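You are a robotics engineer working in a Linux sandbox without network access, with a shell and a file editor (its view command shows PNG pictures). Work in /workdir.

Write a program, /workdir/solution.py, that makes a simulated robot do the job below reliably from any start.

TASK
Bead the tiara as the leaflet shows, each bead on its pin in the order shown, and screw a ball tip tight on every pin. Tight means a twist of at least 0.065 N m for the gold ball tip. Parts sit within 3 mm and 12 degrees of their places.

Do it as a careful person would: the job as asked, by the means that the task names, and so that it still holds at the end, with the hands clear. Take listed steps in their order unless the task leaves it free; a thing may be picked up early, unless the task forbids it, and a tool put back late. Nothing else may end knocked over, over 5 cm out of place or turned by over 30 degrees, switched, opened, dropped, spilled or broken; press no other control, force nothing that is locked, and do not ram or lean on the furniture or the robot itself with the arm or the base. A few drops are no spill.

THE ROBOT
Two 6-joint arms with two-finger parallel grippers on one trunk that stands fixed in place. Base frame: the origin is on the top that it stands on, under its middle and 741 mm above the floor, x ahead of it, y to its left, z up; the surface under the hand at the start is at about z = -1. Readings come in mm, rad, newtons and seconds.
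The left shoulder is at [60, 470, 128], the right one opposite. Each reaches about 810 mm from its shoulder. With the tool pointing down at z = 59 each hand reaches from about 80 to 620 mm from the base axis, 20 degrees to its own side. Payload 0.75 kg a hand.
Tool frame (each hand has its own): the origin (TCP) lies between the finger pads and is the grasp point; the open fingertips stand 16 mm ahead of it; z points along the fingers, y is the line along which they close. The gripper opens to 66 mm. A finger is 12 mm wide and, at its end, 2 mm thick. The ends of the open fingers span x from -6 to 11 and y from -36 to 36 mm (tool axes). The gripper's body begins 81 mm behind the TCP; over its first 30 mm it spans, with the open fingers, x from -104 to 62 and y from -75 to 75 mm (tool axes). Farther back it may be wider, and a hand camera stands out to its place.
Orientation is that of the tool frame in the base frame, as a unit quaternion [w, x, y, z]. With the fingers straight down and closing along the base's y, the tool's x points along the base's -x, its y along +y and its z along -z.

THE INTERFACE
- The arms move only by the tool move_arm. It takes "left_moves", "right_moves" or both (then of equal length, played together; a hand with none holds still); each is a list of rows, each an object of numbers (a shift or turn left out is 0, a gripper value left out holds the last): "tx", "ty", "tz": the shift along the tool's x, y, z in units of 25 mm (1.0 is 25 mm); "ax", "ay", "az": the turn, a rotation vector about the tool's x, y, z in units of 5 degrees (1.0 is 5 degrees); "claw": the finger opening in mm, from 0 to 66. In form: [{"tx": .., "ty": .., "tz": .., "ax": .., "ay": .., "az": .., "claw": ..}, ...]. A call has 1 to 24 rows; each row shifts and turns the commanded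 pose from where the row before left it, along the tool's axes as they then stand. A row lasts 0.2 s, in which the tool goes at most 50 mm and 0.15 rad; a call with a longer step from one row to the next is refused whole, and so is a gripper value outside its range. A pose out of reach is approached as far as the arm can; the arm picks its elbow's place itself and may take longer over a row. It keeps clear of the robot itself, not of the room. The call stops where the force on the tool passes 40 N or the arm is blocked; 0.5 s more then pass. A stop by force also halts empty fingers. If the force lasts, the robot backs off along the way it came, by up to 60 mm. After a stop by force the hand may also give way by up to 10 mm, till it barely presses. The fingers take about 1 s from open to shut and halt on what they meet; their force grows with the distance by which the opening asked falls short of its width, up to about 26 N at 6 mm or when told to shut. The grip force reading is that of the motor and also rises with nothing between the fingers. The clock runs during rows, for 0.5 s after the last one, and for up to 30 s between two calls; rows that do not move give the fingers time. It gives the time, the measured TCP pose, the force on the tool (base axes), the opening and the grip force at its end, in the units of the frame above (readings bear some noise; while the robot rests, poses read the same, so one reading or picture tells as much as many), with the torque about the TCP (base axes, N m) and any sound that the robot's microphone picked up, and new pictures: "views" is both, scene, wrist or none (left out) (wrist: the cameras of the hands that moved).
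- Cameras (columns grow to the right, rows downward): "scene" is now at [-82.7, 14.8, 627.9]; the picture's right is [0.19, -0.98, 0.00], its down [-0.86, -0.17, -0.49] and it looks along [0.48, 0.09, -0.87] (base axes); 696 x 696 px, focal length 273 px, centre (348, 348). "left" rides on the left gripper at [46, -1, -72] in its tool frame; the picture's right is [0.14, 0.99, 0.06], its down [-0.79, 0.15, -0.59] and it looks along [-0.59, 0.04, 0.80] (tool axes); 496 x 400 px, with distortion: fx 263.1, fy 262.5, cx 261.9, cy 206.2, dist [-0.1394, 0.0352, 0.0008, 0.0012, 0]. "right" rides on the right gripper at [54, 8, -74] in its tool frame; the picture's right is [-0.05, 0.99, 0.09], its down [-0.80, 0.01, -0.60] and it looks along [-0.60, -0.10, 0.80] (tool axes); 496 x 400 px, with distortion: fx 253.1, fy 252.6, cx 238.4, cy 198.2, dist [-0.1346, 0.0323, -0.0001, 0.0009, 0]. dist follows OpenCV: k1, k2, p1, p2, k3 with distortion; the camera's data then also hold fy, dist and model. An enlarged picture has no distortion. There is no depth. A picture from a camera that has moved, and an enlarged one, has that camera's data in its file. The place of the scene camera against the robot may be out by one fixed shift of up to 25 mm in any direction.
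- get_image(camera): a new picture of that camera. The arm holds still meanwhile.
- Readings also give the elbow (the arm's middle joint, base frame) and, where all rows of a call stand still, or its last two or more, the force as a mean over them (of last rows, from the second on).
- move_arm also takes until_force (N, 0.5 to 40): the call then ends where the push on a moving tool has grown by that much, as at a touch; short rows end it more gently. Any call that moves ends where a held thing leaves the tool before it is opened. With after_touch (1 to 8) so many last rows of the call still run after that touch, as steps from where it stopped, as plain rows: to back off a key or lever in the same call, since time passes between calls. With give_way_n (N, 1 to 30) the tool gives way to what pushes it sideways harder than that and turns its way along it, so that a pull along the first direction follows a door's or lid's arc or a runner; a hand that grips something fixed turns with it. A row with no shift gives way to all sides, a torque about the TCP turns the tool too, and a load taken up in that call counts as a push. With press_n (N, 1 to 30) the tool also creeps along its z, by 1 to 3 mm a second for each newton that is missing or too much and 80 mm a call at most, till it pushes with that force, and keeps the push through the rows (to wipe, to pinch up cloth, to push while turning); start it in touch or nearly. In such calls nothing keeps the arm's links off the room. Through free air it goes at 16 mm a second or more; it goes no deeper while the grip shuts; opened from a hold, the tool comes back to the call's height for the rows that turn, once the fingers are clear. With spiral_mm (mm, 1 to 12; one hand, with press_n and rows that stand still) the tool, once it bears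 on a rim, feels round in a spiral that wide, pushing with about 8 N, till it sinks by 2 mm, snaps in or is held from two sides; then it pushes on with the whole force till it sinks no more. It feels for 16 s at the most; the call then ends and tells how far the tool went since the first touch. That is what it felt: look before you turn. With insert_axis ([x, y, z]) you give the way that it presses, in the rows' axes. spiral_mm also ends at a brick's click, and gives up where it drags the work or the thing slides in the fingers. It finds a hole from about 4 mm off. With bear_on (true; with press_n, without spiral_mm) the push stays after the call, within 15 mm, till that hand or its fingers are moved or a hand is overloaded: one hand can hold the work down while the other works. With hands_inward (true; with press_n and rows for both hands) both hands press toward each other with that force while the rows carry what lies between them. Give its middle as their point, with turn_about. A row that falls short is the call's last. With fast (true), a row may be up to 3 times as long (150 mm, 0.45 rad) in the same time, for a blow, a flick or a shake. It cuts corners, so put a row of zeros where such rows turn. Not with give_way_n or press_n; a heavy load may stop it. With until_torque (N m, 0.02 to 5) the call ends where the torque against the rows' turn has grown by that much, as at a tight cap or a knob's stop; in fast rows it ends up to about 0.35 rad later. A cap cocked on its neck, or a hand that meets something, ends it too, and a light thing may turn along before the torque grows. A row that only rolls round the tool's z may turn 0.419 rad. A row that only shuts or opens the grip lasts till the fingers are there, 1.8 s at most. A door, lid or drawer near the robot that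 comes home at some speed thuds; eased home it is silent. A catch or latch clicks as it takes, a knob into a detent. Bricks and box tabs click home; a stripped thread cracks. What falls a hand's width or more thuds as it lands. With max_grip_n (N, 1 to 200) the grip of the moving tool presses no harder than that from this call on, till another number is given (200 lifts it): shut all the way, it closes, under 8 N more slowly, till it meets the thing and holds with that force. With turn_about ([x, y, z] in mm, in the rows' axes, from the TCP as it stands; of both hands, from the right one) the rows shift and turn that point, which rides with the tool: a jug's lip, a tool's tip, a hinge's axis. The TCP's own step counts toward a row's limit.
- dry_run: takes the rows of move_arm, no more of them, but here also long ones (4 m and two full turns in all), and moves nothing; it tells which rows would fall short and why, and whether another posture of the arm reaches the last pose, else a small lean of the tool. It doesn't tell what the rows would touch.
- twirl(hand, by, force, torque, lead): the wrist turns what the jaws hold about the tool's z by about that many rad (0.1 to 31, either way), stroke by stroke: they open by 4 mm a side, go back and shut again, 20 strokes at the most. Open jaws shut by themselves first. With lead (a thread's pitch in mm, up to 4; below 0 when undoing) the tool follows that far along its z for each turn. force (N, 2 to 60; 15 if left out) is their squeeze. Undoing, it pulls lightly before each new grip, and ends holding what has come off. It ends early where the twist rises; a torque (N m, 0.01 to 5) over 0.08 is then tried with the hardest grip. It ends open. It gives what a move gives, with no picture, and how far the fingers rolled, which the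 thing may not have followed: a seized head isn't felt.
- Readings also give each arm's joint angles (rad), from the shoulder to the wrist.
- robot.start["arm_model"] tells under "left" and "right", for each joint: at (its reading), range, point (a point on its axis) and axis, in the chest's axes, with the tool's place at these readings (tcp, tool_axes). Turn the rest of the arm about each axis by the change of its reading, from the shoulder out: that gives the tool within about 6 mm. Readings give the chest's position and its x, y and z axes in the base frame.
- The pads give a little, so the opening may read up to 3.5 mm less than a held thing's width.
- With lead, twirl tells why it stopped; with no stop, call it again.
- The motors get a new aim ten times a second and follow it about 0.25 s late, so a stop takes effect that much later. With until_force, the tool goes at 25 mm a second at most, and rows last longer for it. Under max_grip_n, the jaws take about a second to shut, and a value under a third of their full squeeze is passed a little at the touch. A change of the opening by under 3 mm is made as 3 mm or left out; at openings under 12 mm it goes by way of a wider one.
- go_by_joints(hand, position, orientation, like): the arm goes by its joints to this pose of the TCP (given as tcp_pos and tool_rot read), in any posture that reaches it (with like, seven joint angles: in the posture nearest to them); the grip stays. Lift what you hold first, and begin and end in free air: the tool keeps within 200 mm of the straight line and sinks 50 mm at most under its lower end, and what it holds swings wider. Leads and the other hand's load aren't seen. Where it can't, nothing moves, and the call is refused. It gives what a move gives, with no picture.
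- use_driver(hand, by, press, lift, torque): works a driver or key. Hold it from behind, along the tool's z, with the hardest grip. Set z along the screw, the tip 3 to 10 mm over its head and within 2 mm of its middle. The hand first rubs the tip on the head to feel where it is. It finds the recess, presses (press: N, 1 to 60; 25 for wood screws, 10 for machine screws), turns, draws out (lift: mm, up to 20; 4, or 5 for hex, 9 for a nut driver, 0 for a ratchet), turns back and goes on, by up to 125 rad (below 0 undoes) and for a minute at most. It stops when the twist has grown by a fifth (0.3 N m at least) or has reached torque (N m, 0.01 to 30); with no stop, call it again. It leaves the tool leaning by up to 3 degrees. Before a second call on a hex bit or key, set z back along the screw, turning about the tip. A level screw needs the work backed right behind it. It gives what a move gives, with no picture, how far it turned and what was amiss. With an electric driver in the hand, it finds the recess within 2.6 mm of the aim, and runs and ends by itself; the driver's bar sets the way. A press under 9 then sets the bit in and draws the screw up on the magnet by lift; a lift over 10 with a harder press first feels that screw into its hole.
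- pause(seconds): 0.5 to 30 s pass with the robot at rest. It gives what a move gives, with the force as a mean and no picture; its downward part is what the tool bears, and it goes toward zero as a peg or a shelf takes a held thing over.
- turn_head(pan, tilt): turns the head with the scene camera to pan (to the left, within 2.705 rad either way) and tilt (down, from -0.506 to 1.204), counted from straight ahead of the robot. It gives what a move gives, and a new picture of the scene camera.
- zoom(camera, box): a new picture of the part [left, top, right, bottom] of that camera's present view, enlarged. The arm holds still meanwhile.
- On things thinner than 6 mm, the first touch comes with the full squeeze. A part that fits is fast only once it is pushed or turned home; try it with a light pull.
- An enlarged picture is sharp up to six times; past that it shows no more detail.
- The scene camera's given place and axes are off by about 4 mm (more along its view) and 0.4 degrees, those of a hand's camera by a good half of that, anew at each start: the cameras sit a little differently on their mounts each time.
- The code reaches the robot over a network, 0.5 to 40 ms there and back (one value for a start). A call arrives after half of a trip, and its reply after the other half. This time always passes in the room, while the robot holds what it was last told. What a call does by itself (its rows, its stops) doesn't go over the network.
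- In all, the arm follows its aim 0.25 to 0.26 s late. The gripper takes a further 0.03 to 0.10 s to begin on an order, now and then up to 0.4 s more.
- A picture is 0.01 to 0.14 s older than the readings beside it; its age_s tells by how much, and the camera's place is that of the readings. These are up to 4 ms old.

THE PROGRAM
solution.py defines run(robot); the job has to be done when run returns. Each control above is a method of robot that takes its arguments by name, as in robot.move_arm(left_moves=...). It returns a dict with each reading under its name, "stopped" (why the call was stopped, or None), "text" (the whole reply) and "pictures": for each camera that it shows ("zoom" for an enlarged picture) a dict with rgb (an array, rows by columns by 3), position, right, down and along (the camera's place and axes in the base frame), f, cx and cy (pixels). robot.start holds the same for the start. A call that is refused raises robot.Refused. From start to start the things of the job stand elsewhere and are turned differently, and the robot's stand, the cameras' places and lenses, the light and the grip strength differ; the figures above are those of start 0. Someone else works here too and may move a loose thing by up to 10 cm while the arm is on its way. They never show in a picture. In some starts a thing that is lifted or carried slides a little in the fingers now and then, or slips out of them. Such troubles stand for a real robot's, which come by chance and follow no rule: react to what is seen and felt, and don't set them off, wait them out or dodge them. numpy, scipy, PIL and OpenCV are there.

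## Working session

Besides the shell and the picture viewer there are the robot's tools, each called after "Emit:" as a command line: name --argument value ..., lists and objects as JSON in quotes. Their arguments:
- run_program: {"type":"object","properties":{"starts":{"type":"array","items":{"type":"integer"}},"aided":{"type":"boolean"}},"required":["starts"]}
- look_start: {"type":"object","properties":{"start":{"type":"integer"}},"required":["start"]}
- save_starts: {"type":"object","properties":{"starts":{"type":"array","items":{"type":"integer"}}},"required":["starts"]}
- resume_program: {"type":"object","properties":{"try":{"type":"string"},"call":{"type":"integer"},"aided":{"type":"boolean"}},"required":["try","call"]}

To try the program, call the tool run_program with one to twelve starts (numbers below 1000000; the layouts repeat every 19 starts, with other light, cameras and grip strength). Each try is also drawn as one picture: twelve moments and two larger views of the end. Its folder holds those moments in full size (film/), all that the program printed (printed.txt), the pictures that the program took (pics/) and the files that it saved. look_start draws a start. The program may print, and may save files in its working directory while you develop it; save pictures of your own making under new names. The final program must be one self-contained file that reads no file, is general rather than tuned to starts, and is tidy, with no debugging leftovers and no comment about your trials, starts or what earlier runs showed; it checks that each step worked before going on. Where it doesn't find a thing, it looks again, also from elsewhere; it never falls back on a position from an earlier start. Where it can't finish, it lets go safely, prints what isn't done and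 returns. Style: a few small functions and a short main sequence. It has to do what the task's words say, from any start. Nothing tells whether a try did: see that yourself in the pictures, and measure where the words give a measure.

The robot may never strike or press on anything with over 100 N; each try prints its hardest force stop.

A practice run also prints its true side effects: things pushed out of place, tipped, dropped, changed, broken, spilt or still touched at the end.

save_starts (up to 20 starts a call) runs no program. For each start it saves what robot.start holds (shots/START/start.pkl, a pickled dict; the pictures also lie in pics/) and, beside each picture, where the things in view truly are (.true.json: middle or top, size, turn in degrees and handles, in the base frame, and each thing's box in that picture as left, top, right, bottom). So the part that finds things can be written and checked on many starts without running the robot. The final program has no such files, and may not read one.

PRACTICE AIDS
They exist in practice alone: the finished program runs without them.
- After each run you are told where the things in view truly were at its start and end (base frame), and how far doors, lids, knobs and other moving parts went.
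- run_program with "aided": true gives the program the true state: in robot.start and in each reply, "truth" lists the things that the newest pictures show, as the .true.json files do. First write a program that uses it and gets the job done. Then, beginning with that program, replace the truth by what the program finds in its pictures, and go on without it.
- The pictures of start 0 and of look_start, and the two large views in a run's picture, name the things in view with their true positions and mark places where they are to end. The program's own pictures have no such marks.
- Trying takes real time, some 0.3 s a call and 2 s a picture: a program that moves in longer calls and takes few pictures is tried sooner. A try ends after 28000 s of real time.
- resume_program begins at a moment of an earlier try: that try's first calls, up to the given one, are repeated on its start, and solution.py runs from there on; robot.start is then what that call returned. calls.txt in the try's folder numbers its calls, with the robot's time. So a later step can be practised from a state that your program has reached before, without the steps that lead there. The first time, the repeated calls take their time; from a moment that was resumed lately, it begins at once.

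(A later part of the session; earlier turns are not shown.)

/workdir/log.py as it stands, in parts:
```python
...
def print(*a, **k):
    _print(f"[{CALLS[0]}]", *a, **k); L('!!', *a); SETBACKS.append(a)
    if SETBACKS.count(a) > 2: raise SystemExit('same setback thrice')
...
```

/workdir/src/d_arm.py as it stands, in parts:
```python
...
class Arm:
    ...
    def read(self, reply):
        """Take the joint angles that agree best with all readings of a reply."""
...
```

Emit:
run_program --starts '[1941,1942,1943,1944,1946,1947,1948,1949,1953,1954,1955,1969]'

```text
start 1941: the program ran to its end; ended at 1347 s after 900 calls; force stops 0; side effects: none; picture: runs/063_start1941/film.png
truly, at the start (base frame, mm): large purple bead middle [109.0, -334.0, 10.0], turned 14.0 degrees; white bead middle [317.0, -268.0, 18.0], turned 68.0 degrees; red bead middle [260.0, 246.0, 20.0], turned 150.0 degrees; long blue bead middle [78.0, 129.0, 7.0], turned -127.0 degrees; red bead middle [69.0, -159.0, 8.0], turned -1.0 degrees; white bead middle [345.0, -127.0, 18.0], turned 99.0 degrees; red bead middle [291.0, 238.0, 20.0], turned -155.0 degrees; white bead middle [242.0, -245.0, 18.0], turned -111.0 degrees; long blue bead middle [128.0, -164.0, 18.0], turned 131.0 degrees; long blue bead middle [199.0, 257.0, 18.0], turned 11.0 degrees; gold ball tip middle [189.0, 82.0, 19.0], turned 53.0 degrees; gold ball tip middle [102.0, -221.0, 19.0], turned 138.0 degrees; gold ball tip middle [338.0, 203.0, 19.0], turned 50.0 degrees; gold ball tip middle [73.0, -269.0, 8.0], turned -80.0 degrees; gold ball tip middle [246.0, 202.0, 19.0], turned 164.0 degrees; tiara band middle [247.0, -22.0, 59.0], turned -93.0 degrees
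truly, at the end (base frame, mm): large purple bead middle [192.0, -13.0, 41.0], turned 33.0 degrees; white bead middle [209.0, 26.0, 55.0], turned 95.0 degrees; red bead middle [209.0, 26.0, 39.0], turned 39.0 degrees; long blue bead middle [192.0, -13.0, 91.0], turned 24.0 degrees; red bead middle [199.0, -54.0, 39.0], turned -63.0 degrees; white bead middle [192.0, -13.0, 58.0], turned 142.0 degrees; red bead middle [192.0, -13.0, 73.0], turned 171.0 degrees; white bead middle [199.0, -54.0, 55.0], turned -56.0 degrees; long blue bead middle [229.0, -85.0, 41.0], turned -29.0 degrees; long blue bead middle [244.0, 47.0, 41.0], turned -13.0 degrees; gold ball tip middle [192.0, -13.0, 109.0], turned -61.0 degrees; gold ball tip middle [228.0, -84.0, 59.0], turned 9.0 degrees; gold ball tip middle [244.0, 48.0, 59.0], turned -45.0 degrees; gold ball tip middle [199.0, -54.0, 69.0], turned 162.0 degrees; gold ball tip middle [209.0, 25.0, 69.0], turned -72.0 degrees; green bead middle [174.0, 231.0, 20.0], turned -93.0 degrees
The tiara is finished.

start 1942: the program ran to its end; ended at 1283 s after 830 calls; force stops 0; side effects: none; picture: runs/063_start1942/film.png
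truly, at the start (base frame, mm): large purple bead middle [434.0, 167.0, 14.0], turned 123.0 degrees; white bead middle [183.0, -7.0, 0.0], turned -31.0 degrees; red bead middle [313.0, 135.0, 13.0], turned 75.0 degrees; long blue bead middle [330.0, -131.0, 12.0], turned -7.0 degrees; red bead middle [457.0, 289.0, 13.0], turned -55.0 degrees; white bead middle [269.0, 208.0, 11.0], turned 142.0 degrees; red bead middle [372.0, 282.0, 13.0], turned -157.0 degrees; white bead middle [447.0, 68.0, 11.0], turned -60.0 degrees; long blue bead middle [292.0, -246.0, 12.0], turned -171.0 degrees; long blue bead middle [197.0, 36.0, 0.0], turned 106.0 degrees; gold ball tip middle [207.0, -190.0, 12.0], turned -37.0 degrees; gold ball tip middle [231.0, 41.0, 12.0], turned 116.0 degrees; gold ball tip middle [210.0, 237.0, 1.0], turned -29.0 degrees; gold ball tip middle [328.0, 179.0, 12.0], turned -158.0 degrees; gold ball tip middle [245.0, 0.0, 12.0], turned -106.0 degrees; tiara band middle [343.0, 25.0, 51.0], turned -97.0 degrees
truly, at the end (base frame, mm): large purple bead middle [290.0, 35.0, 34.0], turned 36.0 degrees; white bead middle [295.0, -6.0, 47.0], turned -104.0 degrees; red bead middle [294.0, -5.0, 32.0], turned 69.0 degrees; long blue bead middle [290.0, 35.0, 83.0], turned 128.0 degrees; red bead middle [290.0, 35.0, 65.0], turned -133.0 degrees; white bead middle [308.0, 72.0, 47.0], turned 156.0 degrees; red bead middle [308.0, 72.0, 32.0], turned 77.0 degrees; white bead middle [290.0, 35.0, 50.0], turned 168.0 degrees; long blue bead middle [344.0, 91.0, 34.0], turned -12.0 degrees; gold ball tip middle [294.0, -6.0, 62.0], turned 89.0 degrees; gold ball tip middle [344.0, 91.0, 51.0], turned -43.0 degrees; gold ball tip middle [289.0,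 35.0, 100.0], turned 163.0 degrees; gold ball tip middle [308.0, 71.0, 62.0], turned -36.0 degrees; gold ball tip middle [321.0, -37.0, 51.0], turned -164.0 degrees; green bead middle [286.0, 274.0, 13.0], turned -97.0 degrees; yellow bead middle [290.0, -213.0, 11.0], turned -97.0 degrees
The tiara is finished.

start 1943: the program ran to its end; ended at 1254 s after 841 calls; force stops 0; side effects: none; picture: runs/063_start1943/film.png
truly, at the start (base frame, mm): large purple bead middle [352.0, -242.0, 16.0], turned -153.0 degrees; white bead middle [170.0, 36.0, 1.0], turned -155.0 degrees; red bead middle [281.0, -195.0, 15.0], turned -60.0 degrees; long blue bead middle [211.0, -92.0, 13.0], turned 152.0 degrees; red bead middle [326.0, 313.0, 15.0], turned -124.0 degrees; white bead middle [203.0, -18.0, 13.0], turned 77.0 degrees; red bead middle [142.0, 145.0, 3.0], turned 24.0 degrees; white bead middle [371.0, 298.0, 13.0], turned 49.0 degrees; long blue bead middle [341.0, -82.0, 13.0], turned -126.0 degrees; long blue bead middle [375.0, 241.0, 13.0], turned 135.0 degrees; gold ball tip middle [237.0, 211.0, 14.0], turned -129.0 degrees; gold ball tip middle [425.0, -216.0, 14.0], turned -105.0 degrees; gold ball tip middle [188.0, -54.0, 2.0], turned -78.0 degrees; gold ball tip middle [181.0, 141.0, 14.0], turned -27.0 degrees; gold ball tip middle [267.0, -62.0, 14.0], turned 150.0 degrees; tiara band middle [327.0, 49.0, 55.0], turned -83.0 degrees
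truly, at the end (base frame, mm): large purple bead middle [269.0, 46.0, 36.0], turned 170.0 degrees; white bead middle [270.0, 46.0, 54.0], turned -67.0 degrees; red bead middle [284.0, 6.0, 35.0], turned -2.0 degrees; long blue bead middle [269.0, 46.0, 88.0], turned -29.0 degrees; red bead middle [280.0, 88.0, 35.0], turned 175.0 degrees; white bead middle [285.0, 6.0, 50.0], turned 119.0 degrees; red bead middle [270.0, 46.0, 69.0], turned 127.0 degrees; white bead middle [280.0, 87.0, 50.0], turned -32.0 degrees; long blue bead middle [319.0, -18.0, 36.0], turned -73.0 degrees; long blue bead middle [311.0, 116.0, 36.0], turned 68.0 degrees; gold ball tip middle [280.0, 88.0, 66.0], turned -108.0 degrees; gold ball tip middle [285.0, 6.0, 66.0], turned 77.0 degrees; gold ball tip middle [270.0, 46.0, 106.0], turned 24.0 degrees; gold ball tip middle [311.0, 116.0, 55.0], turned 161.0 degrees; gold ball tip middle [319.0, -19.0, 55.0], turned -25.0 degrees; green bead middle [207.0, 288.0, 15.0], turned -83.0 degrees
The tiara is finished.

start 1944: the program ran to its end; ended at 1609 s after 1027 calls; force stops 0; side effects: none; picture: runs/063_start1944/film.png
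truly, at the start (base frame, mm): large purple bead middle [163.0, 71.0, 4.0], turned -83.0 degrees; white bead middle [434.0, 203.0, 12.0], turned -115.0 degrees; red bead middle [176.0, -134.0, 2.0], turned -147.0 degrees; long blue bead middle [317.0, 255.0, 12.0], turned -157.0 degrees; red bead middle [205.0, -238.0, 13.0], turned 2.0 degrees; white bead middle [315.0, 85.0, 12.0], turned -177.0 degrees; red bead middle [200.0, 269.0, 13.0], turned 94.0 degrees; white bead middle [415.0, 28.0, 12.0], turned 68.0 degrees; long blue bead middle [438.0, -56.0, 12.0], turned 148.0 degrees; long blue bead middle [220.0, -92.0, 12.0], turned 163.0 degrees; gold ball tip middle [297.0, 132.0, 13.0], turned -1.0 degrees; gold ball tip middle [380.0, -249.0, 13.0], turned 156.0 degrees; gold ball tip middle [365.0, 88.0, 13.0], turned 10.0 degrees; gold ball tip middle [253.0, -301.0, 13.0], turned -137.0 degrees; gold ball tip middle [196.0, 9.0, 13.0], turned 73.0 degrees; tiara band middle [325.0, -11.0, 52.0], turned -90.0 degrees
truly, at the end (base frame, mm): large purple bead middle [269.0, -6.0, 34.0], turned -142.0 degrees; white bead middle [284.0, 33.0, 48.0], turned -79.0 degrees; red bead middle [268.0, -6.0, 66.0], turned 120.0 degrees; long blue bead middle [317.0, 56.0, 34.0], turned -79.0 degrees; red bead middle [279.0, -47.0, 33.0], turned 58.0 degrees; white bead middle [269.0, -6.0, 51.0], turned -177.0 degrees; red bead middle [283.0, 33.0, 33.0], turned 14.0 degrees; white bead middle [279.0, -46.0, 48.0], turned 3.0 degrees; long blue bead middle [269.0, -6.0, 84.0], turned 164.0 degrees; long blue bead middle [309.0, -74.0, 34.0], turned -10.0 degrees; gold ball tip middle [283.0, 33.0, 63.0], turned -163.0 degrees; gold ball tip middle [309.0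, -74.0, 52.0], turned 125.0 degrees; gold ball tip middle [317.0, 57.0, 52.0], turned -3.0 degrees; gold ball tip middle [278.0, -46.0, 63.0], turned 135.0 degrees; gold ball tip middle [269.0, -6.0, 102.0], turned 102.0 degrees; green bead middle [237.0, 234.0, 13.0], turned -90.0 degrees
ball tip for the centre pin: the ball tip is not seen on the centre pin
The tiara is finished.

start 1946: the program ran to its end; ended at 1484 s after 990 calls; force stops 0; side effects: none; picture: runs/063_start1946/film.png
truly, at the start (base frame, mm): large purple bead middle [404.0, 148.0, 18.0], turned -79.0 degrees; white bead middle [265.0, 270.0, 15.0], turned -173.0 degrees; red bead middle [386.0, 266.0, 17.0], turned -151.0 degrees; long blue bead middle [230.0, -3.0, 16.0], turned -139.0 degrees; red bead middle [363.0, 166.0, 17.0], turned 159.0 degrees; white bead middle [186.0, 286.0, 15.0], turned 15.0 degrees; red bead middle [212.0, -169.0, 17.0], turned 157.0 degrees; white bead middle [389.0, -220.0, 15.0], turned -42.0 degrees; long blue bead middle [203.0, 80.0, 16.0], turned 135.0 degrees; long blue bead middle [156.0, -104.0, 4.0], turned 8.0 degrees; gold ball tip middle [236.0, -105.0, 16.0], turned -169.0 degrees; gold ball tip middle [410.0, -189.0, 16.0], turned -135.0 degrees; gold ball tip middle [186.0, -36.0, 16.0], turned 90.0 degrees; gold ball tip middle [403.0, 92.0, 16.0], turned -174.0 degrees; gold ball tip middle [366.0, 221.0, 16.0], turned -49.0 degrees; yellow bead middle [280.0, -201.0, 15.0], turned -90.0 degrees
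truly, at the end (base frame, mm): large purple bead middle [252.0, 39.0, 37.0], turned -128.0 degrees; white bead middle [252.0, 39.0, 53.0], turned 126.0 degrees; red bead middle [265.0, 75.0, 35.0], turned 54.0 degrees; long blue bead middle [252.0, 39.0, 85.0], turned -174.0 degrees; red bead middle [252.0, 39.0, 67.0], turned 55.0 degrees; red bead middle [260.0, -1.0, 35.0], turned -163.0 degrees; white bead middle [261.0, -1.0, 50.0], turned -23.0 degrees; gold ball tip middle [261.0, 0.0, 64.0], turned 44.0 degrees; gold ball tip middle [290.0, -27.0, 54.0], turned -160.0 degrees; gold ball tip middle [252.0, 38.0, 102.0], turned 120.0 degrees; gold ball tip middle [298.0, 98.0, 54.0], turned 82.0 degrees; gold ball tip middle [266.0, 75.0, 64.0], turned 66.0 degrees; green bead middle [223.0, 268.0, 17.0], turned -90.0 degrees; yellow bead middle [279.0, -200.0, 15.0], turned -90.0 degrees; tiara band middle [303.0, 35.0, 54.0], turned -94.0 degrees; tiara bead board middle [296.0, 34.0, 10.0], turned -90.0 degrees
The tiara is finished.

start 1947: the program ran to its end; ended at 1495 s after 967 calls; force stops 0; side effects: none; picture: runs/063_start1947/film.png
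truly, at the start (base frame, mm): large purple bead middle [158.0, -33.0, 15.0], turned 158.0 degrees; white bead middle [342.0, 71.0, 12.0], turned -37.0 degrees; red bead middle [344.0, -186.0, 13.0], turned -175.0 degrees; long blue bead middle [144.0, -167.0, 12.0], turned 173.0 degrees; red bead middle [275.0, 46.0, 13.0], turned -91.0 degrees; white bead middle [365.0, -122.0, 12.0], turned 41.0 degrees; red bead middle [273.0, -321.0, 13.0], turned -84.0 degrees; white bead middle [308.0, 37.0, 12.0], turned -63.0 degrees; long blue bead middle [336.0, -307.0, 12.0], turned 124.0 degrees; long blue bead middle [395.0, 81.0, 12.0], turned -154.0 degrees; gold ball tip middle [280.0, -163.0, 13.0], turned 28.0 degrees; gold ball tip middle [298.0, -261.0, 13.0], turned -137.0 degrees; gold ball tip middle [197.0, -37.0, 13.0], turned 10.0 degrees; gold ball tip middle [319.0, 88.0, 13.0], turned -127.0 degrees; gold ball tip middle [136.0, 143.0, 2.0], turned -62.0 degrees; tiara band middle [278.0, -67.0, 52.0], turned -93.0 degrees
truly, at the end (base frame, mm): large purple bead middle [224.0, -62.0, 34.0], turned -148.0 degrees; white bead middle [240.0, -24.0, 48.0], turned -125.0 degrees; red bead middle [224.0, -62.0, 66.0], turned -129.0 degrees; long blue bead middle [223.0, -62.0, 84.0], turned 54.0 degrees; red bead middle [240.0, -23.0, 33.0], turned 178.0 degrees; white bead middle [232.0, -101.0, 48.0], turned -117.0 degrees; red bead middle [232.0, -101.0, 33.0], turned 29.0 degrees; white bead middle [224.0, -62.0, 51.0], turned -43.0 degrees; long blue bead middle [261.0, -130.0, 34.0], turned 178.0 degrees; long blue bead middle [274.0, -2.0, 34.0], turned -31.0 degrees; gold ball tip middle [261.0, -130.0, 52.0], turned -92.0 degrees; gold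 ball tip middle [232.0, -102.0, 62.0], turned 88.0 degrees; gold ball tip middle [224.0, -62.0, 101.0], turned -102.0 degrees; gold ball tip middle [274.0, -1.0, 52.0], turned 173.0 degrees; gold ball tip middle [240.0, -24.0, 62.0], turned -3.0 degrees; yellow bead middle [239.0, -307.0, 12.0], turned -93.0 degrees
The tiara is finished.

start 1948: the program ran to its end; ended at 1292 s after 876 calls; force stops 0; side effects: none; picture: runs/063_start1948/film.png
truly, at the start (base frame, mm): large purple bead middle [412.0, -115.0, 10.0], turned 171.0 degrees; white bead middle [83.0, 73.0, -3.0], turned -150.0 degrees; red bead middle [323.0, -276.0, -2.0], turned -173.0 degrees; long blue bead middle [251.0, 100.0, 7.0], turned -5.0 degrees; red bead middle [280.0, -247.0, 8.0], turned 80.0 degrees; white bead middle [391.0, 121.0, 7.0], turned 101.0 degrees; red bead middle [418.0, -212.0, 8.0], turned -111.0 degrees; white bead middle [187.0, -25.0, 7.0], turned 130.0 degrees; long blue bead middle [353.0, -133.0, 7.0], turned 160.0 degrees; long blue bead middle [381.0, 213.0, 7.0], turned -41.0 degrees; gold ball tip middle [246.0, 293.0, -2.0], turned -33.0 degrees; gold ball tip middle [411.0, -67.0, 8.0], turned 84.0 degrees; gold ball tip middle [207.0, -43.0, 8.0], turned -37.0 degrees; gold ball tip middle [207.0, 82.0, 8.0], turned 107.0 degrees; gold ball tip middle [311.0, 305.0, -2.0], turned 78.0 degrees; yellow bead middle [304.0, -221.0, 7.0], turned -84.0 degrees
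truly, at the end (base frame, mm): large purple bead middle [250.0, 2.0, 28.0], turned -170.0 degrees; white bead middle [259.0, 39.0, 40.0], turned -141.0 degrees; red bead middle [262.0, -34.0, 27.0], turned -164.0 degrees; long blue bead middle [249.0, 2.0, 74.0], turned -67.0 degrees; red bead middle [250.0, 2.0, 57.0], turned 117.0 degrees; white bead middle [250.0, 2.0, 43.0], turned 65.0 degrees; red bead middle [260.0, 39.0, 27.0], turned 107.0 degrees; long blue bead middle [293.0, -56.0, 28.0], turned -2.0 degrees; long blue bead middle [288.0, 64.0, 28.0], turned -38.0 degrees; gold ball tip middle [259.0, 39.0, 54.0], turned -63.0 degrees; gold ball tip middle [262.0, -34.0, 54.0], turned 174.0 degrees; gold ball tip middle [292.0, -56.0, 44.0], turned 145.0 degrees; gold ball tip middle [250.0, 2.0, 90.0], turned -170.0 degrees; gold ball tip middle [288.0, 64.0, 44.0], turned -125.0 degrees; green bead middle [200.0, 219.0, 8.0], turned -85.0 degrees; yellow bead middle [299.0, -222.0, 7.0], turned -85.0 degrees
The tiara is finished.

start 1949: the program ran to its end; ended at 1582 s after 1043 calls; force stops 0; side effects: none; picture: runs/063_start1949/film.png
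truly, at the start (base frame, mm): large purple bead middle [195.0, 159.0, 17.0], turned -164.0 degrees; white bead middle [98.0, 52.0, 3.0], turned 34.0 degrees; red bead middle [110.0, 123.0, 5.0], turned 111.0 degrees; long blue bead middle [157.0, 66.0, 14.0], turned -68.0 degrees; red bead middle [94.0, -146.0, 4.0], turned -42.0 degrees; white bead middle [340.0, 95.0, 14.0], turned 150.0 degrees; red bead middle [209.0, -292.0, 4.0], turned 167.0 degrees; white bead middle [223.0, 207.0, 14.0], turned -167.0 degrees; long blue bead middle [117.0, -96.0, 3.0], turned -50.0 degrees; long blue bead middle [100.0, 140.0, 3.0], turned -172.0 degrees; gold ball tip middle [288.0, 188.0, 15.0], turned -59.0 degrees; gold ball tip middle [207.0, -221.0, 15.0], turned 100.0 degrees; gold ball tip middle [155.0, -76.0, 15.0], turned 48.0 degrees; gold ball tip middle [109.0, -235.0, 4.0], turned -75.0 degrees; gold ball tip middle [160.0, 150.0, 15.0], turned 158.0 degrees; tiara band middle [266.0, 9.0, 52.0], turned -88.0 degrees
truly, at the end (base frame, mm): large purple bead middle [212.0, 14.0, 35.0], turned 66.0 degrees; white bead middle [222.0, -24.0, 48.0], turned -122.0 degrees; red bead middle [224.0, 51.0, 34.0], turned -72.0 degrees; long blue bead middle [212.0, 14.0, 82.0], turned 176.0 degrees; red bead middle [212.0, 14.0, 65.0], turned -49.0 degrees; white bead middle [212.0, 14.0, 51.0], turned -172.0 degrees; red bead middle [222.0, -24.0, 34.0], turned 170.0 degrees; gold ball tip middle [224.0, 51.0, 62.0], turned 15.0 degrees; gold ball tip middle [222.0, -23.0, 62.0], turned -15.0 degrees; gold ball tip middle [212.0, 14.0, 99.0], turned 23.0 degrees; gold ball tip middle [252.0, -49.0, 52.0], turned -173.0 degrees; gold ball tip middle [255.0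, 75.0, 52.0], turned 76.0 degrees; green bead middle [174.0, 239.0, 15.0], turned -88.0 degrees; yellow bead middle [248.0, -220.0, 14.0], turned -88.0 degrees; tiara band middle [262.0, 13.0, 52.0], turned -91.0 degrees; tiara bead board middle [255.0, 11.0, 8.0], turned -88.0 degrees
The tiara is finished.

start 1953: the program ran to its end; ended at 1325 s after 859 calls; force stops 0; side effects: none; picture: runs/063_start1953/film.png
truly, at the start (base frame, mm): large purple bead middle [300.0, 117.0, 12.0], turned -117.0 degrees; white bead middle [379.0, -61.0, 9.0], turned -101.0 degrees; red bead middle [221.0, -8.0, 11.0], turned -170.0 degrees; long blue bead middle [152.0, 102.0, -2.0], turned -140.0 degrees; red bead middle [179.0, -196.0, -1.0], turned 73.0 degrees; white bead middle [173.0, -118.0, -2.0], turned 65.0 degrees; red bead middle [198.0, 176.0, 11.0], turned 128.0 degrees; white bead middle [413.0, 143.0, 9.0], turned 153.0 degrees; long blue bead middle [146.0, 132.0, -2.0], turned 16.0 degrees; long blue bead middle [231.0, 89.0, 10.0], turned 13.0 degrees; gold ball tip middle [398.0, -130.0, 10.0], turned 7.0 degrees; gold ball tip middle [180.0, -51.0, -1.0], turned 32.0 degrees; gold ball tip middle [420.0, 97.0, 10.0], turned 176.0 degrees; gold ball tip middle [291.0, -261.0, 10.0], turned -122.0 degrees; gold ball tip middle [402.0, -174.0, 10.0], turned 87.0 degrees; green bead middle [219.0, 255.0, 11.0], turned -86.0 degrees
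truly, at the end (base frame, mm): large purple bead middle [266.0, 21.0, 32.0], turned -120.0 degrees; white bead middle [266.0, 20.0, 48.0], turned -119.0 degrees; red bead middle [266.0, 20.0, 63.0], turned -101.0 degrees; long blue bead middle [265.0, 20.0, 81.0], turned 28.0 degrees; red bead middle [277.0, -19.0, 30.0], turned -179.0 degrees; white bead middle [277.0, -19.0, 45.0], turned -43.0 degrees; red bead middle [277.0, 59.0, 30.0], turned 124.0 degrees; white bead middle [278.0, 60.0, 45.0], turned 118.0 degrees; long blue bead middle [309.0, 85.0, 32.0], turned -131.0 degrees; gold ball tip middle [266.0, 20.0, 99.0], turned -110.0 degrees; gold ball tip middle [309.0, 85.0, 49.0], turned -151.0 degrees; gold ball tip middle [277.0, 59.0, 60.0], turned 179.0 degrees; gold ball tip middle [278.0, -19.0, 60.0], turned 56.0 degrees; gold ball tip middle [310.0, -44.0, 49.0], turned -75.0 degrees; green bead middle [219.0, 255.0, 11.0], turned -86.0 degrees; yellow bead middle [311.0, -223.0, 9.0], turned -86.0 degrees
The tiara is finished.

start 1954: the program ran to its end; ended at 1273 s after 846 calls; force stops 0; side effects: none; picture: runs/063_start1954/film.png
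truly, at the start (base frame, mm): large purple bead middle [144.0, 102.0, 7.0], turned -9.0 degrees; white bead middle [375.0, -272.0, 15.0], turned 119.0 degrees; red bead middle [383.0, 121.0, 16.0], turned -57.0 degrees; long blue bead middle [400.0, 215.0, 15.0], turned -175.0 degrees; red bead middle [205.0, -282.0, 16.0], turned -116.0 degrees; white bead middle [412.0, 165.0, 15.0], turned 161.0 degrees; red bead middle [152.0, -157.0, 6.0], turned 51.0 degrees; white bead middle [389.0, -183.0, 15.0], turned 85.0 degrees; long blue bead middle [404.0, -93.0, 15.0], turned -177.0 degrees; long blue bead middle [206.0, -116.0, 15.0], turned 106.0 degrees; gold ball tip middle [222.0, -7.0, 16.0], turned -56.0 degrees; gold ball tip middle [208.0, 16.0, 16.0], turned 46.0 degrees; gold ball tip middle [270.0, 207.0, 16.0], turned -50.0 degrees; gold ball tip middle [316.0, -252.0, 16.0], turned 104.0 degrees; gold ball tip middle [195.0, -193.0, 16.0], turned -75.0 degrees; tiara band middle [305.0, -33.0, 53.0], turned -90.0 degrees
truly, at the end (base frame, mm): large purple bead middle [255.0, -31.0, 36.0], turned -84.0 degrees; white bead middle [264.0, -68.0, 49.0], turned -144.0 degrees; red bead middle [267.0, 5.0, 35.0], turned -138.0 degrees; long blue bead middle [298.0, 28.0, 36.0], turned 9.0 degrees; red bead middle [263.0, -69.0, 35.0], turned -57.0 degrees; white bead middle [267.0, 6.0, 49.0], turned -137.0 degrees; red bead middle [255.0, -31.0, 66.0], turned -23.0 degrees; white bead middle [255.0, -31.0, 52.0], turned 128.0 degrees; long blue bead middle [255.0, -31.0, 82.0], turned 14.0 degrees; long blue bead middle [293.0, -94.0, 36.0], turned 140.0 degrees; gold ball tip middle [254.0, -31.0, 99.0], turned 0.0 degrees; gold ball tip middle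 [298.0, 28.0, 53.0], turned 0.0 degrees; gold ball tip middle [267.0, 5.0, 62.0], turned 81.0 degrees; gold ball tip middle [264.0, -68.0, 62.0], turned 45.0 degrees; gold ball tip middle [293.0, -94.0, 53.0], turned -60.0 degrees; green bead middle [224.0, 194.0, 16.0], turned -90.0 degrees
The tiara is finished.

start 1955: the program ran to its end; ended at 1364 s after 891 calls; force stops 0; side effects: none; picture: runs/063_start1955/film.png
truly, at the start (base frame, mm): large purple bead middle [237.0, -307.0, 18.0], turned 19.0 degrees; white bead middle [212.0, 197.0, 14.0], turned -161.0 degrees; red bead middle [285.0, 76.0, 16.0], turned 153.0 degrees; long blue bead middle [405.0, -101.0, 15.0], turned -168.0 degrees; red bead middle [395.0, 240.0, 16.0], turned -55.0 degrees; white bead middle [197.0, -88.0, 14.0], turned 36.0 degrees; red bead middle [378.0, 81.0, 16.0], turned 176.0 degrees; white bead middle [451.0, 209.0, 14.0], turned -172.0 degrees; long blue bead middle [240.0, -38.0, 15.0], turned -141.0 degrees; long blue bead middle [368.0, 196.0, 15.0], turned 122.0 degrees; gold ball tip middle [188.0, 50.0, 16.0], turned -121.0 degrees; gold ball tip middle [352.0, 127.0, 16.0], turned 23.0 degrees; gold ball tip middle [314.0, 245.0, 16.0], turned 93.0 degrees; gold ball tip middle [245.0, -114.0, 16.0], turned -5.0 degrees; gold ball tip middle [283.0, 267.0, 16.0], turned 81.0 degrees; green bead middle [249.0, 228.0, 16.0], turned -95.0 degrees
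truly, at the end (base frame, mm): large purple bead middle [260.0, -22.0, 38.0], turned 75.0 degrees; white bead middle [261.0, -22.0, 55.0], turned -131.0 degrees; red bead middle [267.0, -65.0, 36.0], turned 149.0 degrees; long blue bead middle [298.0, -96.0, 38.0], turned 45.0 degrees; red bead middle [279.0, 17.0, 36.0], turned 130.0 degrees; white bead middle [267.0, -65.0, 52.0], turned 113.0 degrees; red bead middle [261.0, -23.0, 71.0], turned 151.0 degrees; white bead middle [278.0, 16.0, 52.0], turned 119.0 degrees; long blue bead middle [260.0, -23.0, 90.0], turned -60.0 degrees; long blue bead middle [315.0, 39.0, 38.0], turned 0.0 degrees; gold ball tip middle [261.0, -23.0, 108.0], turned 101.0 degrees; gold ball tip middle [297.0, -97.0, 57.0], turned -38.0 degrees; gold ball tip middle [278.0, 16.0, 67.0], turned 107.0 degrees; gold ball tip middle [268.0, -65.0, 67.0], turned 134.0 degrees; gold ball tip middle [315.0, 39.0, 57.0], turned -48.0 degrees; green bead middle [247.0, 229.0, 16.0], turned -94.0 degrees
The tiara is finished.

start 1969: the program ran to its end; ended at 1456 s after 944 calls; force stops 0; side effects: none; picture: runs/063_start1969/film.png
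truly, at the start (base frame, mm): large purple bead middle [219.0, -119.0, 12.0], turned 79.0 degrees; white bead middle [348.0, -97.0, 9.0], turned 161.0 degrees; red bead middle [363.0, -11.0, 10.0], turned -112.0 degrees; long blue bead middle [195.0, -141.0, 9.0], turned -115.0 degrees; red bead middle [270.0, 293.0, 10.0], turned -169.0 degrees; white bead middle [201.0, 106.0, 9.0], turned 138.0 degrees; red bead middle [386.0, 205.0, 10.0], turned -98.0 degrees; white bead middle [177.0, 4.0, 9.0], turned 108.0 degrees; long blue bead middle [34.0, -120.0, -1.0], turned -156.0 degrees; long blue bead middle [363.0, 277.0, 9.0], turned 7.0 degrees; gold ball tip middle [363.0, 143.0, 10.0], turned 52.0 degrees; gold ball tip middle [129.0, -74.0, -1.0], turned -114.0 degrees; gold ball tip middle [122.0, 209.0, 0.0], turned 99.0 degrees; gold ball tip middle [138.0, 40.0, 0.0], turned -20.0 degrees; gold ball tip middle [395.0, 168.0, 0.0], turned -38.0 degrees; tiara band middle [285.0, 45.0, 46.0], turned -89.0 degrees
truly, at the end (base frame, mm): large purple bead middle [236.0, 50.0, 29.0], turned 113.0 degrees; white bead middle [247.0, 14.0, 42.0], turned -140.0 degrees; red bead middle [246.0, 14.0, 28.0], turned -132.0 degrees; long blue bead middle [275.0, -10.0, 29.0], turned -83.0 degrees; red bead middle [249.0, 86.0, 28.0], turned -174.0 degrees; white bead middle [236.0, 50.0, 44.0], turned 87.0 degrees; red bead middle [236.0, 50.0, 58.0], turned -112.0 degrees; white bead middle [249.0, 85.0, 42.0], turned 85.0 degrees; long blue bead middle [236.0, 50.0, 74.0], turned -163.0 degrees; long blue bead middle [278.0, 108.0, 29.0], turned -30.0 degrees; gold ball tip middle [237.0, 50.0, 90.0], turned 102.0 degrees; gold ball tip middle [246.0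, 14.0, 55.0], turned -177.0 degrees; gold ball tip middle [248.0, 85.0, 55.0], turned 2.0 degrees; gold ball tip middle [275.0, -10.0, 46.0], turned -11.0 degrees; gold ball tip middle [278.0, 108.0, 46.0], turned 116.0 degrees; green bead middle [204.0, 267.0, 10.0], turned -89.0 degrees
ball tip for the right inner pin: the ball tip is not where it was seen
The tiara is finished.
```

```bash
cd /workdir; ls runs/063_start1944 runs/063_start1944/film; ls runs/063_start1944/pics | wc -l; ls runs/063_start1944/pics | tail -60 | tr '\n' ' '; tail -130 runs/063_start1944/calls.txt | cut -c1-170
```

```text
runs/063_start1944:
calls.txt
film
film.png
pics
printed.txt
solution.py

runs/063_start1944/film:
00_0s.png
01_48s.png
02_93s.png
03_179s.png
04_252s.png
05_396s.png
06_552s.png
07_808s.png
08_944s.png
09_1169s.png
10_1370s.png
11_1609s.png
454
883_zoom.json 883_zoom.png 891_zoom.json 891_zoom.png 897_zoom.json 897_zoom.png 902_zoom.json 902_zoom.png 909_zoom.json 909_zoom.png 918_zoom.json 918_zoom.png 925_zoom.json 925_zoom.png 933_zoom.json 933_zoom.png 935_zoom.json 935_zoom.png 939_zoom.json 939_zoom.png 946_zoom.json 946_zoom.png 953_zoom.json 953_zoom.png 955_zoom.json 955_zoom.png 960_zoom.json 960_zoom.png 963_zoom.json 963_zoom.png 964_zoom.json 964_zoom.png 965_zoom.json 965_zoom.png 966_zoom.json 966_zoom.png 967_zoom.json 967_zoom.png 968_zoom.json 968_zoom.png 969_zoom.json 969_zoom.png 971_zoom.json 971_zoom.png 973_zoom.json 973_zoom.png 975_zoom.json 975_zoom.png 977_zoom.json 977_zoom.png 979_zoom.json 979_zoom.png 986_zoom.json 986_zoom.png 992_zoom.json 992_zoom.png 994_zoom.json 994_zoom.png 997_zoom.json 997_zoom.png 898 1396.5 s move_arm
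899 1398.3 s move_arm
900 1399.8 s move_arm
901 1400.6 s move_arm
902 1400.7 s zoom
903 1402.4 s move_arm
904 1406.0 s move_arm
905 1406.0 s zoom
906 1407.0 s zoom
907 1407.5 s zoom
908 1408.2 s zoom
909 1408.7 s zoom
910 1409.3 s zoom
911 1409.9 s zoom
912 1415.1 s move_arm
913 1415.1 s zoom
914 1419.5 s move_arm
915 1419.5 s zoom
916 1422.1 s move_arm
917 1422.2 s zoom
918 1428.0 s move_arm
919 1428.0 s zoom
920 1434.6 s move_arm
921 1434.6 s zoom
922 1437.7 s move_arm
923 1438.9 s move_arm
924 1439.8 s move_arm
925 1441.3 s move_arm
926 1443.2 s move_arm
927 1443.2 s zoom
928 1444.7 s move_arm
929 1445.8 s move_arm
930 1446.7 s move_arm
931 1448.3 s move_arm
932 1452.0 s move_arm
933 1452.0 s zoom
934 1457.4 s move_arm
935 1457.4 s zoom
936 1467.9 s move_arm
937 1469.9 s move_arm
938 1469.9 s zoom
939 1473.0 s move_arm
940 1474.2 s move_arm
941 1475.1 s move_arm
942 1476.6 s move_arm
943 1480.4 s move_arm
944 1480.4 s zoom
945 1481.8 s move_arm
946 1482.9 s move_arm
947 1483.9 s move_arm
948 1485.4 s move_arm
949 1488.8 s move_arm
950 1488.8 s zoom
951 1493.9 s move_arm
952 1493.9 s zoom
953 1501.8 s move_arm
954 1506.8 s move_arm
955 1506.9 s zoom
956 1509.9 s move_arm
957 1511.1 s move_arm
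958 1512.0 s move_arm
959 1513.5 s move_arm
960 1519.1 s move_arm
961 1521.2 s move_arm
962 1521.3 s zoom
963 1522.6 s move_arm
964 1523.7 s move_arm
965 1524.8 s move_arm
966 1526.0 s move_arm
967 1527.1 s move_arm
968 1528.6 s move_arm
969 1528.6 s zoom
970 1529.8 s move_arm
971 1529.9 s zoom
972 1531.1 s move_arm
973 1532.4 s move_arm
974 1534.0 s move_arm
975 1534.7 s move_arm
976 1534.8 s zoom
977 1536.1 s move_arm
978 1537.0 s move_arm
979 1540.9 s move_arm
980 1542.7 s move_arm
981 1546.6 s move_arm
982 1546.7 s zoom
983 1547.9 s move_arm
984 1549.0 s move_arm
985 1550.0 s move_arm
986 1553.9 s move_arm
987 1554.8 s move_arm
988 1558.8 s move_arm
989 1558.8 s zoom
990 1560.0 s move_arm
991 1564.0 s move_arm
992 1564.9 s move_arm
993 1568.8 s move_arm
994 1568.8 s zoom
995 1570.1 s move_arm
996 1571.0 s move_arm
997 1575.0 s move_arm
998 1575.9 s move_arm
999 1579.8 s move_arm
1000 1579.8 s zoom
1001 1580.9 s move_arm
1002 1583.2 s move_arm
1003 1584.1 s move_arm
1004 1585.0 s move_arm
1005 1587.4 s move_arm
1006 1587.4 s zoom
1007 1588.4 s move_arm
1008 1589.3 s move_arm
1009 1590.2 s move_arm
1010 1591.1 s move_arm
1011 1592.1 s move_arm
1012 1592.1 s zoom
1013 1593.3 s move_arm
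1014 1594.5 s move_arm
1015 1595.4 s move_arm
1016 1596.2 s move_arm
1017 1597.2 s move_arm
1018 1598.1 s move_arm
1019 1599.0 s move_arm
1020 1599.1 s zoom
1021 1600.1 s move_arm
1022 1601.0 s move_arm
1023 1601.9 s move_arm
1024 1602.8 s move_arm
1025 1603.8 s move_arm
1026 1605.1 s move_arm
1027 1608.7 s move_arm
```

```bash
cd /workdir && cat > mont.py <<'E'
import sys,cv2,numpy as np
def mont(files,out,w=6,size=(248,200),crop=None):
    ims=[]
    for f in files:
        im=cv2.imread(f)
        if crop: im=crop(f,im)
        im=cv2.resize(im,size,interpolation=cv2.INTER_CUBIC); cv2.putText(im,f.split('start')[1].replace('/pics','').replace('_zoom.png','')[:12],(3,14),0,.45,(0,255,255),1); ims.append(im)
    while len(ims)%w: ims.append(ims[0]*0)
    cv2.imwrite(out,np.vstack([np.hstack(ims[i:i+w]) for i in range(0,len(ims),w)]))
if __name__=='__main__':
    import glob
    fs=sorted(glob.glob(f'runs/{sys.argv[1]}/pics/*.png'),key=lambda f:int(f.split('/')[-1].split('_')[0]))
    fs=[f for f in fs if int(sys.argv[2])<=int(f.split('/')[-1].split('_')[0])<=int(sys.argv[3])]
    print(len(fs)); mont(fs,'pics/a.png')
E
python3 mont.py 063_start1944 930 1045; python3 -c "
import cv2; print(cv2.imread('runs/063_start1944/film/11_1609s.png').shape)"
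```

```text
32
(400, 640, 3)
```

View /workdir/pics/a.png

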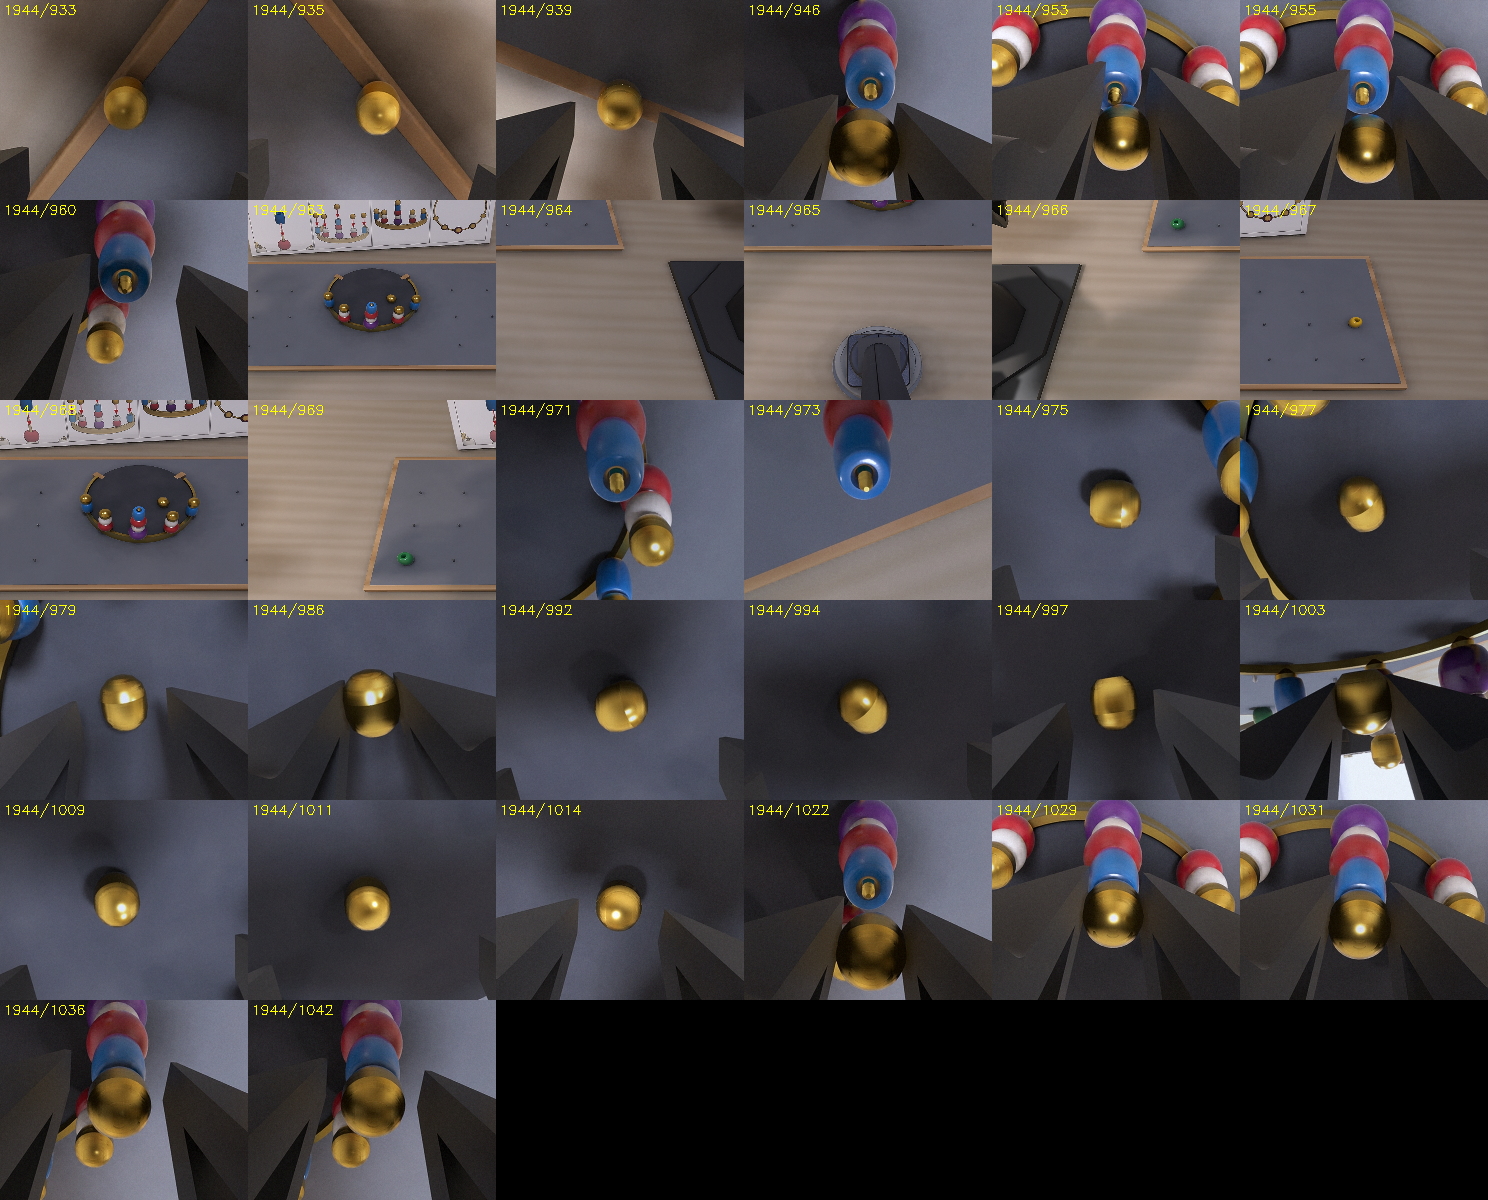

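```bash
cd /workdir && cat > gs.py <<'E'
import re,sys,glob
for d in sorted(sum([glob.glob(f'runs/{r}_*') for r in sys.argv[1:]],[])):
    L=open(d+'/log.txt').read().split('\n'); out=[]
    for i,l in enumerate(L):
        if 'STEP' in l: step=l.split()[-1]
        if '  start ' in l:
            w=[x for x in L[i-6:i] if ' gap ' in x or ' held ' in x][-4:]
            out.append(step[:3]+' '+' '.join((re.search(r'gap (\S+)',x)[1] if ' gap ' in x else '('+re.search(r'held (\S+)',x)[1]+' '+re.sub(r' +',',',re.search(r'moved \[ *(.*?) *\]',x)[1])+')') for x in w)+' '+l.split('start')[1].split()[0])
    print(d); print('   '+'\n   '.join(out))
E
python3 gs.py 061 062; cat dev.py | head -40; cat aim.py | head -40
```

```text
runs/061_start1912
   inn (1.16 0.1,-0.,-0.5) 7.2 (1.13 0.,0.,-0.) 7.4 True
   inn (1.09 0.1,0.,-0.6) 7.0 (1.11 0.1,-0.,-0.1) 7.5 True
   out (1.10 0.2,-0.,-0.2) 8.2 (1.14 0.2,0.,-0.4) 8.3 True
   out (1.15 0.,0.,-0.3) 7.6 (1.11 -0.,0.,-0.) 7.6 True
   cen (1.02 0.5,-0.,-0.2) 7.9 (1.08 0.2,0.1,-0.3) 8.6 True
runs/062_start1938
   inn (0.93 0.2,0.,-0.1) 6.7 (0.96 0.1,0.1,-0.3) 6.8 True
   inn (1.15 -0.,-0.,-0.2) 7.8 (1.15 0.,-0.,-0.2) 8.2 True
   out (1.16 -0.,0.,-0.) 8.8 (1.19 -0.,-0.,0.) 9.5 True
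   out (1.08 -0.1,0.,-0.2) 7.8 (1.06 -0.1,0.,0.4) 7.7 True
   cen (1.16 -0.1,-0.,-3.1) 8.2 (1.18 -0.2,0.1,0.3) 8.7 True
runs/062_start1939
   inn (1.13 -0.1,0.1,0.2) 7.1 (1.16 -0.1,0.,0.2) 7.1 True
   inn (0.95 -0.5,-0.1,0.3) 7.4 (1.00 -0.3,0.,0.4) 7.5 True
   out (1.16 0.1,-0.,-0.1) 7.7 (1.16 -0.,0.,-0.1) 8.4 True
   out (1.10 -0.2,0.1,-0.1) 8.1 (1.09 -0.1,0.,0.2) 8.1 True
   cen (1.18 0.3,0.1,-0.6) 7.9 (1.08 -0.,-0.,-0.1) 8.5 True
runs/062_start1940
   inn (1.22 -0.2,-0.,0.3) 6.8 (1.20 -0.1,0.,0.2) 6.9 True
   inn (1.14 -0.1,0.,-0.1) 7.7 (1.14 -0.,-0.,0.) 8.0 True
   out (1.14 -0.2,0.,0.2) 8.1 (1.16 -0.2,-0.,0.2) 9.3 True
   out (0.99 -0.1,0.,-0.2) 7.6 (1.01 0.,-0.,-0.1) 7.6 True
   cen (1.10 -0.4,0.1,0.3) 9.1 (1.12 -0.2,-0.,0.3) 9.1 True
runs/062_start1950
   inn (1.13 -0.,-0.,1.2) 7.4 (1.13 -0.,0.,0.1) 7.5 True
   inn (1.10 -0.1,0.1,1.5) 7.5 (1.10 -0.1,0.,0.2) 7.5 True
   out (1.06 0.,0.1,-0.2) 7.6 (1.11 -0.1,-0.,0.1) 8.1 True
   out (1.06 -0.1,-0.,-0.4) 8.4 (1.01 -0.1,0.1,0.2) 8.2 True
   cen (1.00 0.,0.1,-0.3) 8.1 (1.02 0.1,-0.,-0.1) 8.2 True
runs/062_start1951
   inn (1.17 -0.1,-0.,0.9) 7.8 (1.17 -0.1,0.,0.1) 7.9 True
   inn (1.08 -0.1,0.,-0.) 8.2 (1.02 -0.,0.,0.) 8.1 True
   out (1.04 -0.4,0.,-0.1) 9.2 (1.09 -0.3,-0.1,0.3) 10.0 True
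   out (0.97 -0.1,-0.,0.1) 8.5 (0.93 -0.1,0.,0.3) 8.6 True
   cen (1.03 0.1,0.1,-0.2) 7.4 (1.07 0.1,0.,-0.1) 7.8 True
runs/062_start1952
   inn (1.04 -0.2,0.1,0.) 8.2 (1.07 -0.1,0.,0.1) 8.2 True
   inn (1.04 0.,0.,0.2) 8.3 (1.05 -0.1,-0.,0.1) 8.5 True
   out (1.13 -0.2,-0.,0.3) 9.0 (1.12 -0.2,-0.,0.3) 9.9 True
   out (1.03 -0.2,-0.,0.4) 9.4 (1.06 -0.1,0.,0.2) 9.4 True
   cen (1.06 -0.2,0.1,0.4) 9.6 (1.10 -0.2,-0.,0.3) 9.6 True
runs/062_start1956
   inn (1.19 -0.,0.,0.2) 7.8 (1.19 -0.,0.,0.1) 7.9 True
   inn (1.06 -0.1,0.,0.1) 7.1 (1.09 -0.2,-0.,0.2) 7.5 True
   out (1.08 0.2,0.,0.1) 8.4 (1.15 -0.,-0.1,0.1) 9.4 True
   out (1.10 -0.4,0.1,-0.5) 8.7 (1.07 -0.1,-0.1,0.1) 8.9 True
   cen (1.14 -0.1,0.,0.1) 7.6 (1.14 -0.,0.,0.1) 7.9 True
runs/062_start1964
   inn (1.17 -0.1,0.,0.6) 7.5 (1.18 -0.1,0.,0.2) 7.7 True
   inn (1.22 0.1,0.,0.) 7.2 (1.19 0.1,0.,-0.1) 7.3 True
   out (1.08 -0.1,0.,0.) 8.2 (1.10 -0.1,0.,0.1) 8.4 True
   out (1.05 -0.1,0.,-0.2) 7.8 (1.02 -0.1,-0.,0.) 7.8 True
   cen (1.10 -0.2,-0.,0.3) 8.2 (1.13 -0.1,0.,0.3) 8.3 True
import glob,os,sys,pickle,time
for f in sorted(glob.glob('/workdir/src/*.py')): exec(compile(open(f).read(),f,'exec'))
np.set_printoptions(precision=2, suppress=True, linewidth=160)
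from mont import mont
def load(n):
    p=pickle.load(open(n+'.pkl','rb')); p['rgb']=cv2.imread(n+'.png')[:,:,::-1].copy(); return p
def lv(n):
    p=load(n); v=View(p,Pose(*p['cam']) if 'cam' in p else camera_of(p)); v.pic=p; return v
class FakeRobot:
    def __init__(s,path): s.start=pickle.load(open(path,'rb'))
def draw(view,thing=None,pose=None,reach=3,k=2,crop=None,gamma=1,im=None):
    if im is None:
        im=cv2.resize(np.clip(np.exp(view.log)-15,0,255)[:,:,::-1],None,fx=k,fy=k,interpolation=cv2.INTER_CUBIC)
        im=(255*(np.clip(im,0,255)/255.)**gamma).astype(np.uint8).copy()
    if thing is None: return im
    pts,nrm,tn=thing.outline(view,pose); u=view.project(pts)
    if len(u):
        m,s=view.edges(u,nrm,tn,reach)
        for p,a,b in zip(u,m,s): cv2.circle(im,tuple(int(round(x*16)) for x in (p+.5)*k-.5),16,(0,255,0) if abs(a)<1 and b>.05 else (255,0,255),-1,cv2.LINE_AA,4)
    if crop is not None and len(u):
        c=((u.max(0)+u.min(0))/2*k); h=(u.max(0)-u.min(0)).max()*k*crop/2
        im=cv2.getRectSubPix(im,(int(2*h),int(2*h)),(float(c[0]),float(c[1])))
    return im
from col import *
from multiprocessing import Pool
def fit_t(t,v,doubt,z):
    scale=v.px_per_mm(t.pose.p+UP*30); now=Pose([*t.pose.p[:2],z],turn(UP*rotvec(t.pose.R)[2]))
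    return best(v.fit(t,s,scale*np.array([2,1.5,1,.7,.6]),doubt) for s in (now,v.align(t,now,8)))
def one(f):
    v=lv(f[:-4]); p=v.pic; h=p['held']
    if h[0]=='ball tip' or not p['truth']: return
    T=p['tiara']; t=Tiara(); t.pose=Pose(T[0],T[1]); t.size=T[2]; K={n:Kind(n,T[2]) for n in KINDS}
    for pin,st in zip(t.pins,T[3]): pin.stack=[K[n] for n in st]
    pin=min(t.pins,key=lambda q:length(t.end(q)-p['point']))
    class arm: tool=Pose(*p['tool']); opening=p['opening']; held=Part(K[h[0]],h[1])
    arm.held.pose=Pose(h[1],h[2]); v.hide(arm.tool(x) for x in Fingers(p['opening']).solids())
    try: follow_held(arm,v)
    except Setback: return
    he=arm.tool(arm.held.pose.p); th=truth_at(v,he,14); tb=[x for x in p['truth'] if x['name'].endswith('band')]
    if not th or not tb: return
    end=np.r_[pin.foot[:2],pin.top]*t.size
    te=tb[0]['centre']+turn(UP*np.radians(tb[0]['yaw']+90))@(end-np.array([-16.8,0,46])*t.size); rel=te-th['centre']
    out=[]
    for d in ([3,3,.4,.002,.002,.03],[3,3,1.2,.002,.002,.03],[3,3,1.2,.01,.01,.03],[3,3,1.2,.03,.03,.03]):
        pose,s=fit_t(t,v,d,T[0][2]); out.append(pose(end)-he-rel)
        if d[2:4]==[1.2,.002]: e0=pose(end)
    thr=Thread(t.size)
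    for d in ([1,1,.001],[1,1,1]):
        st=v.align(thr,Pose(e0),2.5,*([v.camera.R.T[:2]] if d[2]==1 else [])); pose,s=v.fit(thr,st,v.px_per_mm(st.p)*np.array([.7,.5,.4]),d+[.001]*3)
        ok=s>.3 and v.sample(v.hidden,v.project(pose(thr.solid))).mean()<=60
        out.append((pose.p if ok else e0)-he-rel)
    u=unit(np.cross(arm.tool.R[:,1],UP)); B=np.array([u,np.cross(UP,u),UP])
    return f,pin.name,tilt_of(arm.held.pose.axis),np.array(out)@B.T
if __name__=='__main__':
    fs=[f for f in sorted(glob.glob('/workdir/runs/03[4-6]*/v*take_aim.pkl')) if 'start75' not in f and 'start56' not in f]
    R=[r for r in Pool(2).map(one,fs) if r]; pickle.dump(R,open('aim.pkl','wb'))
```

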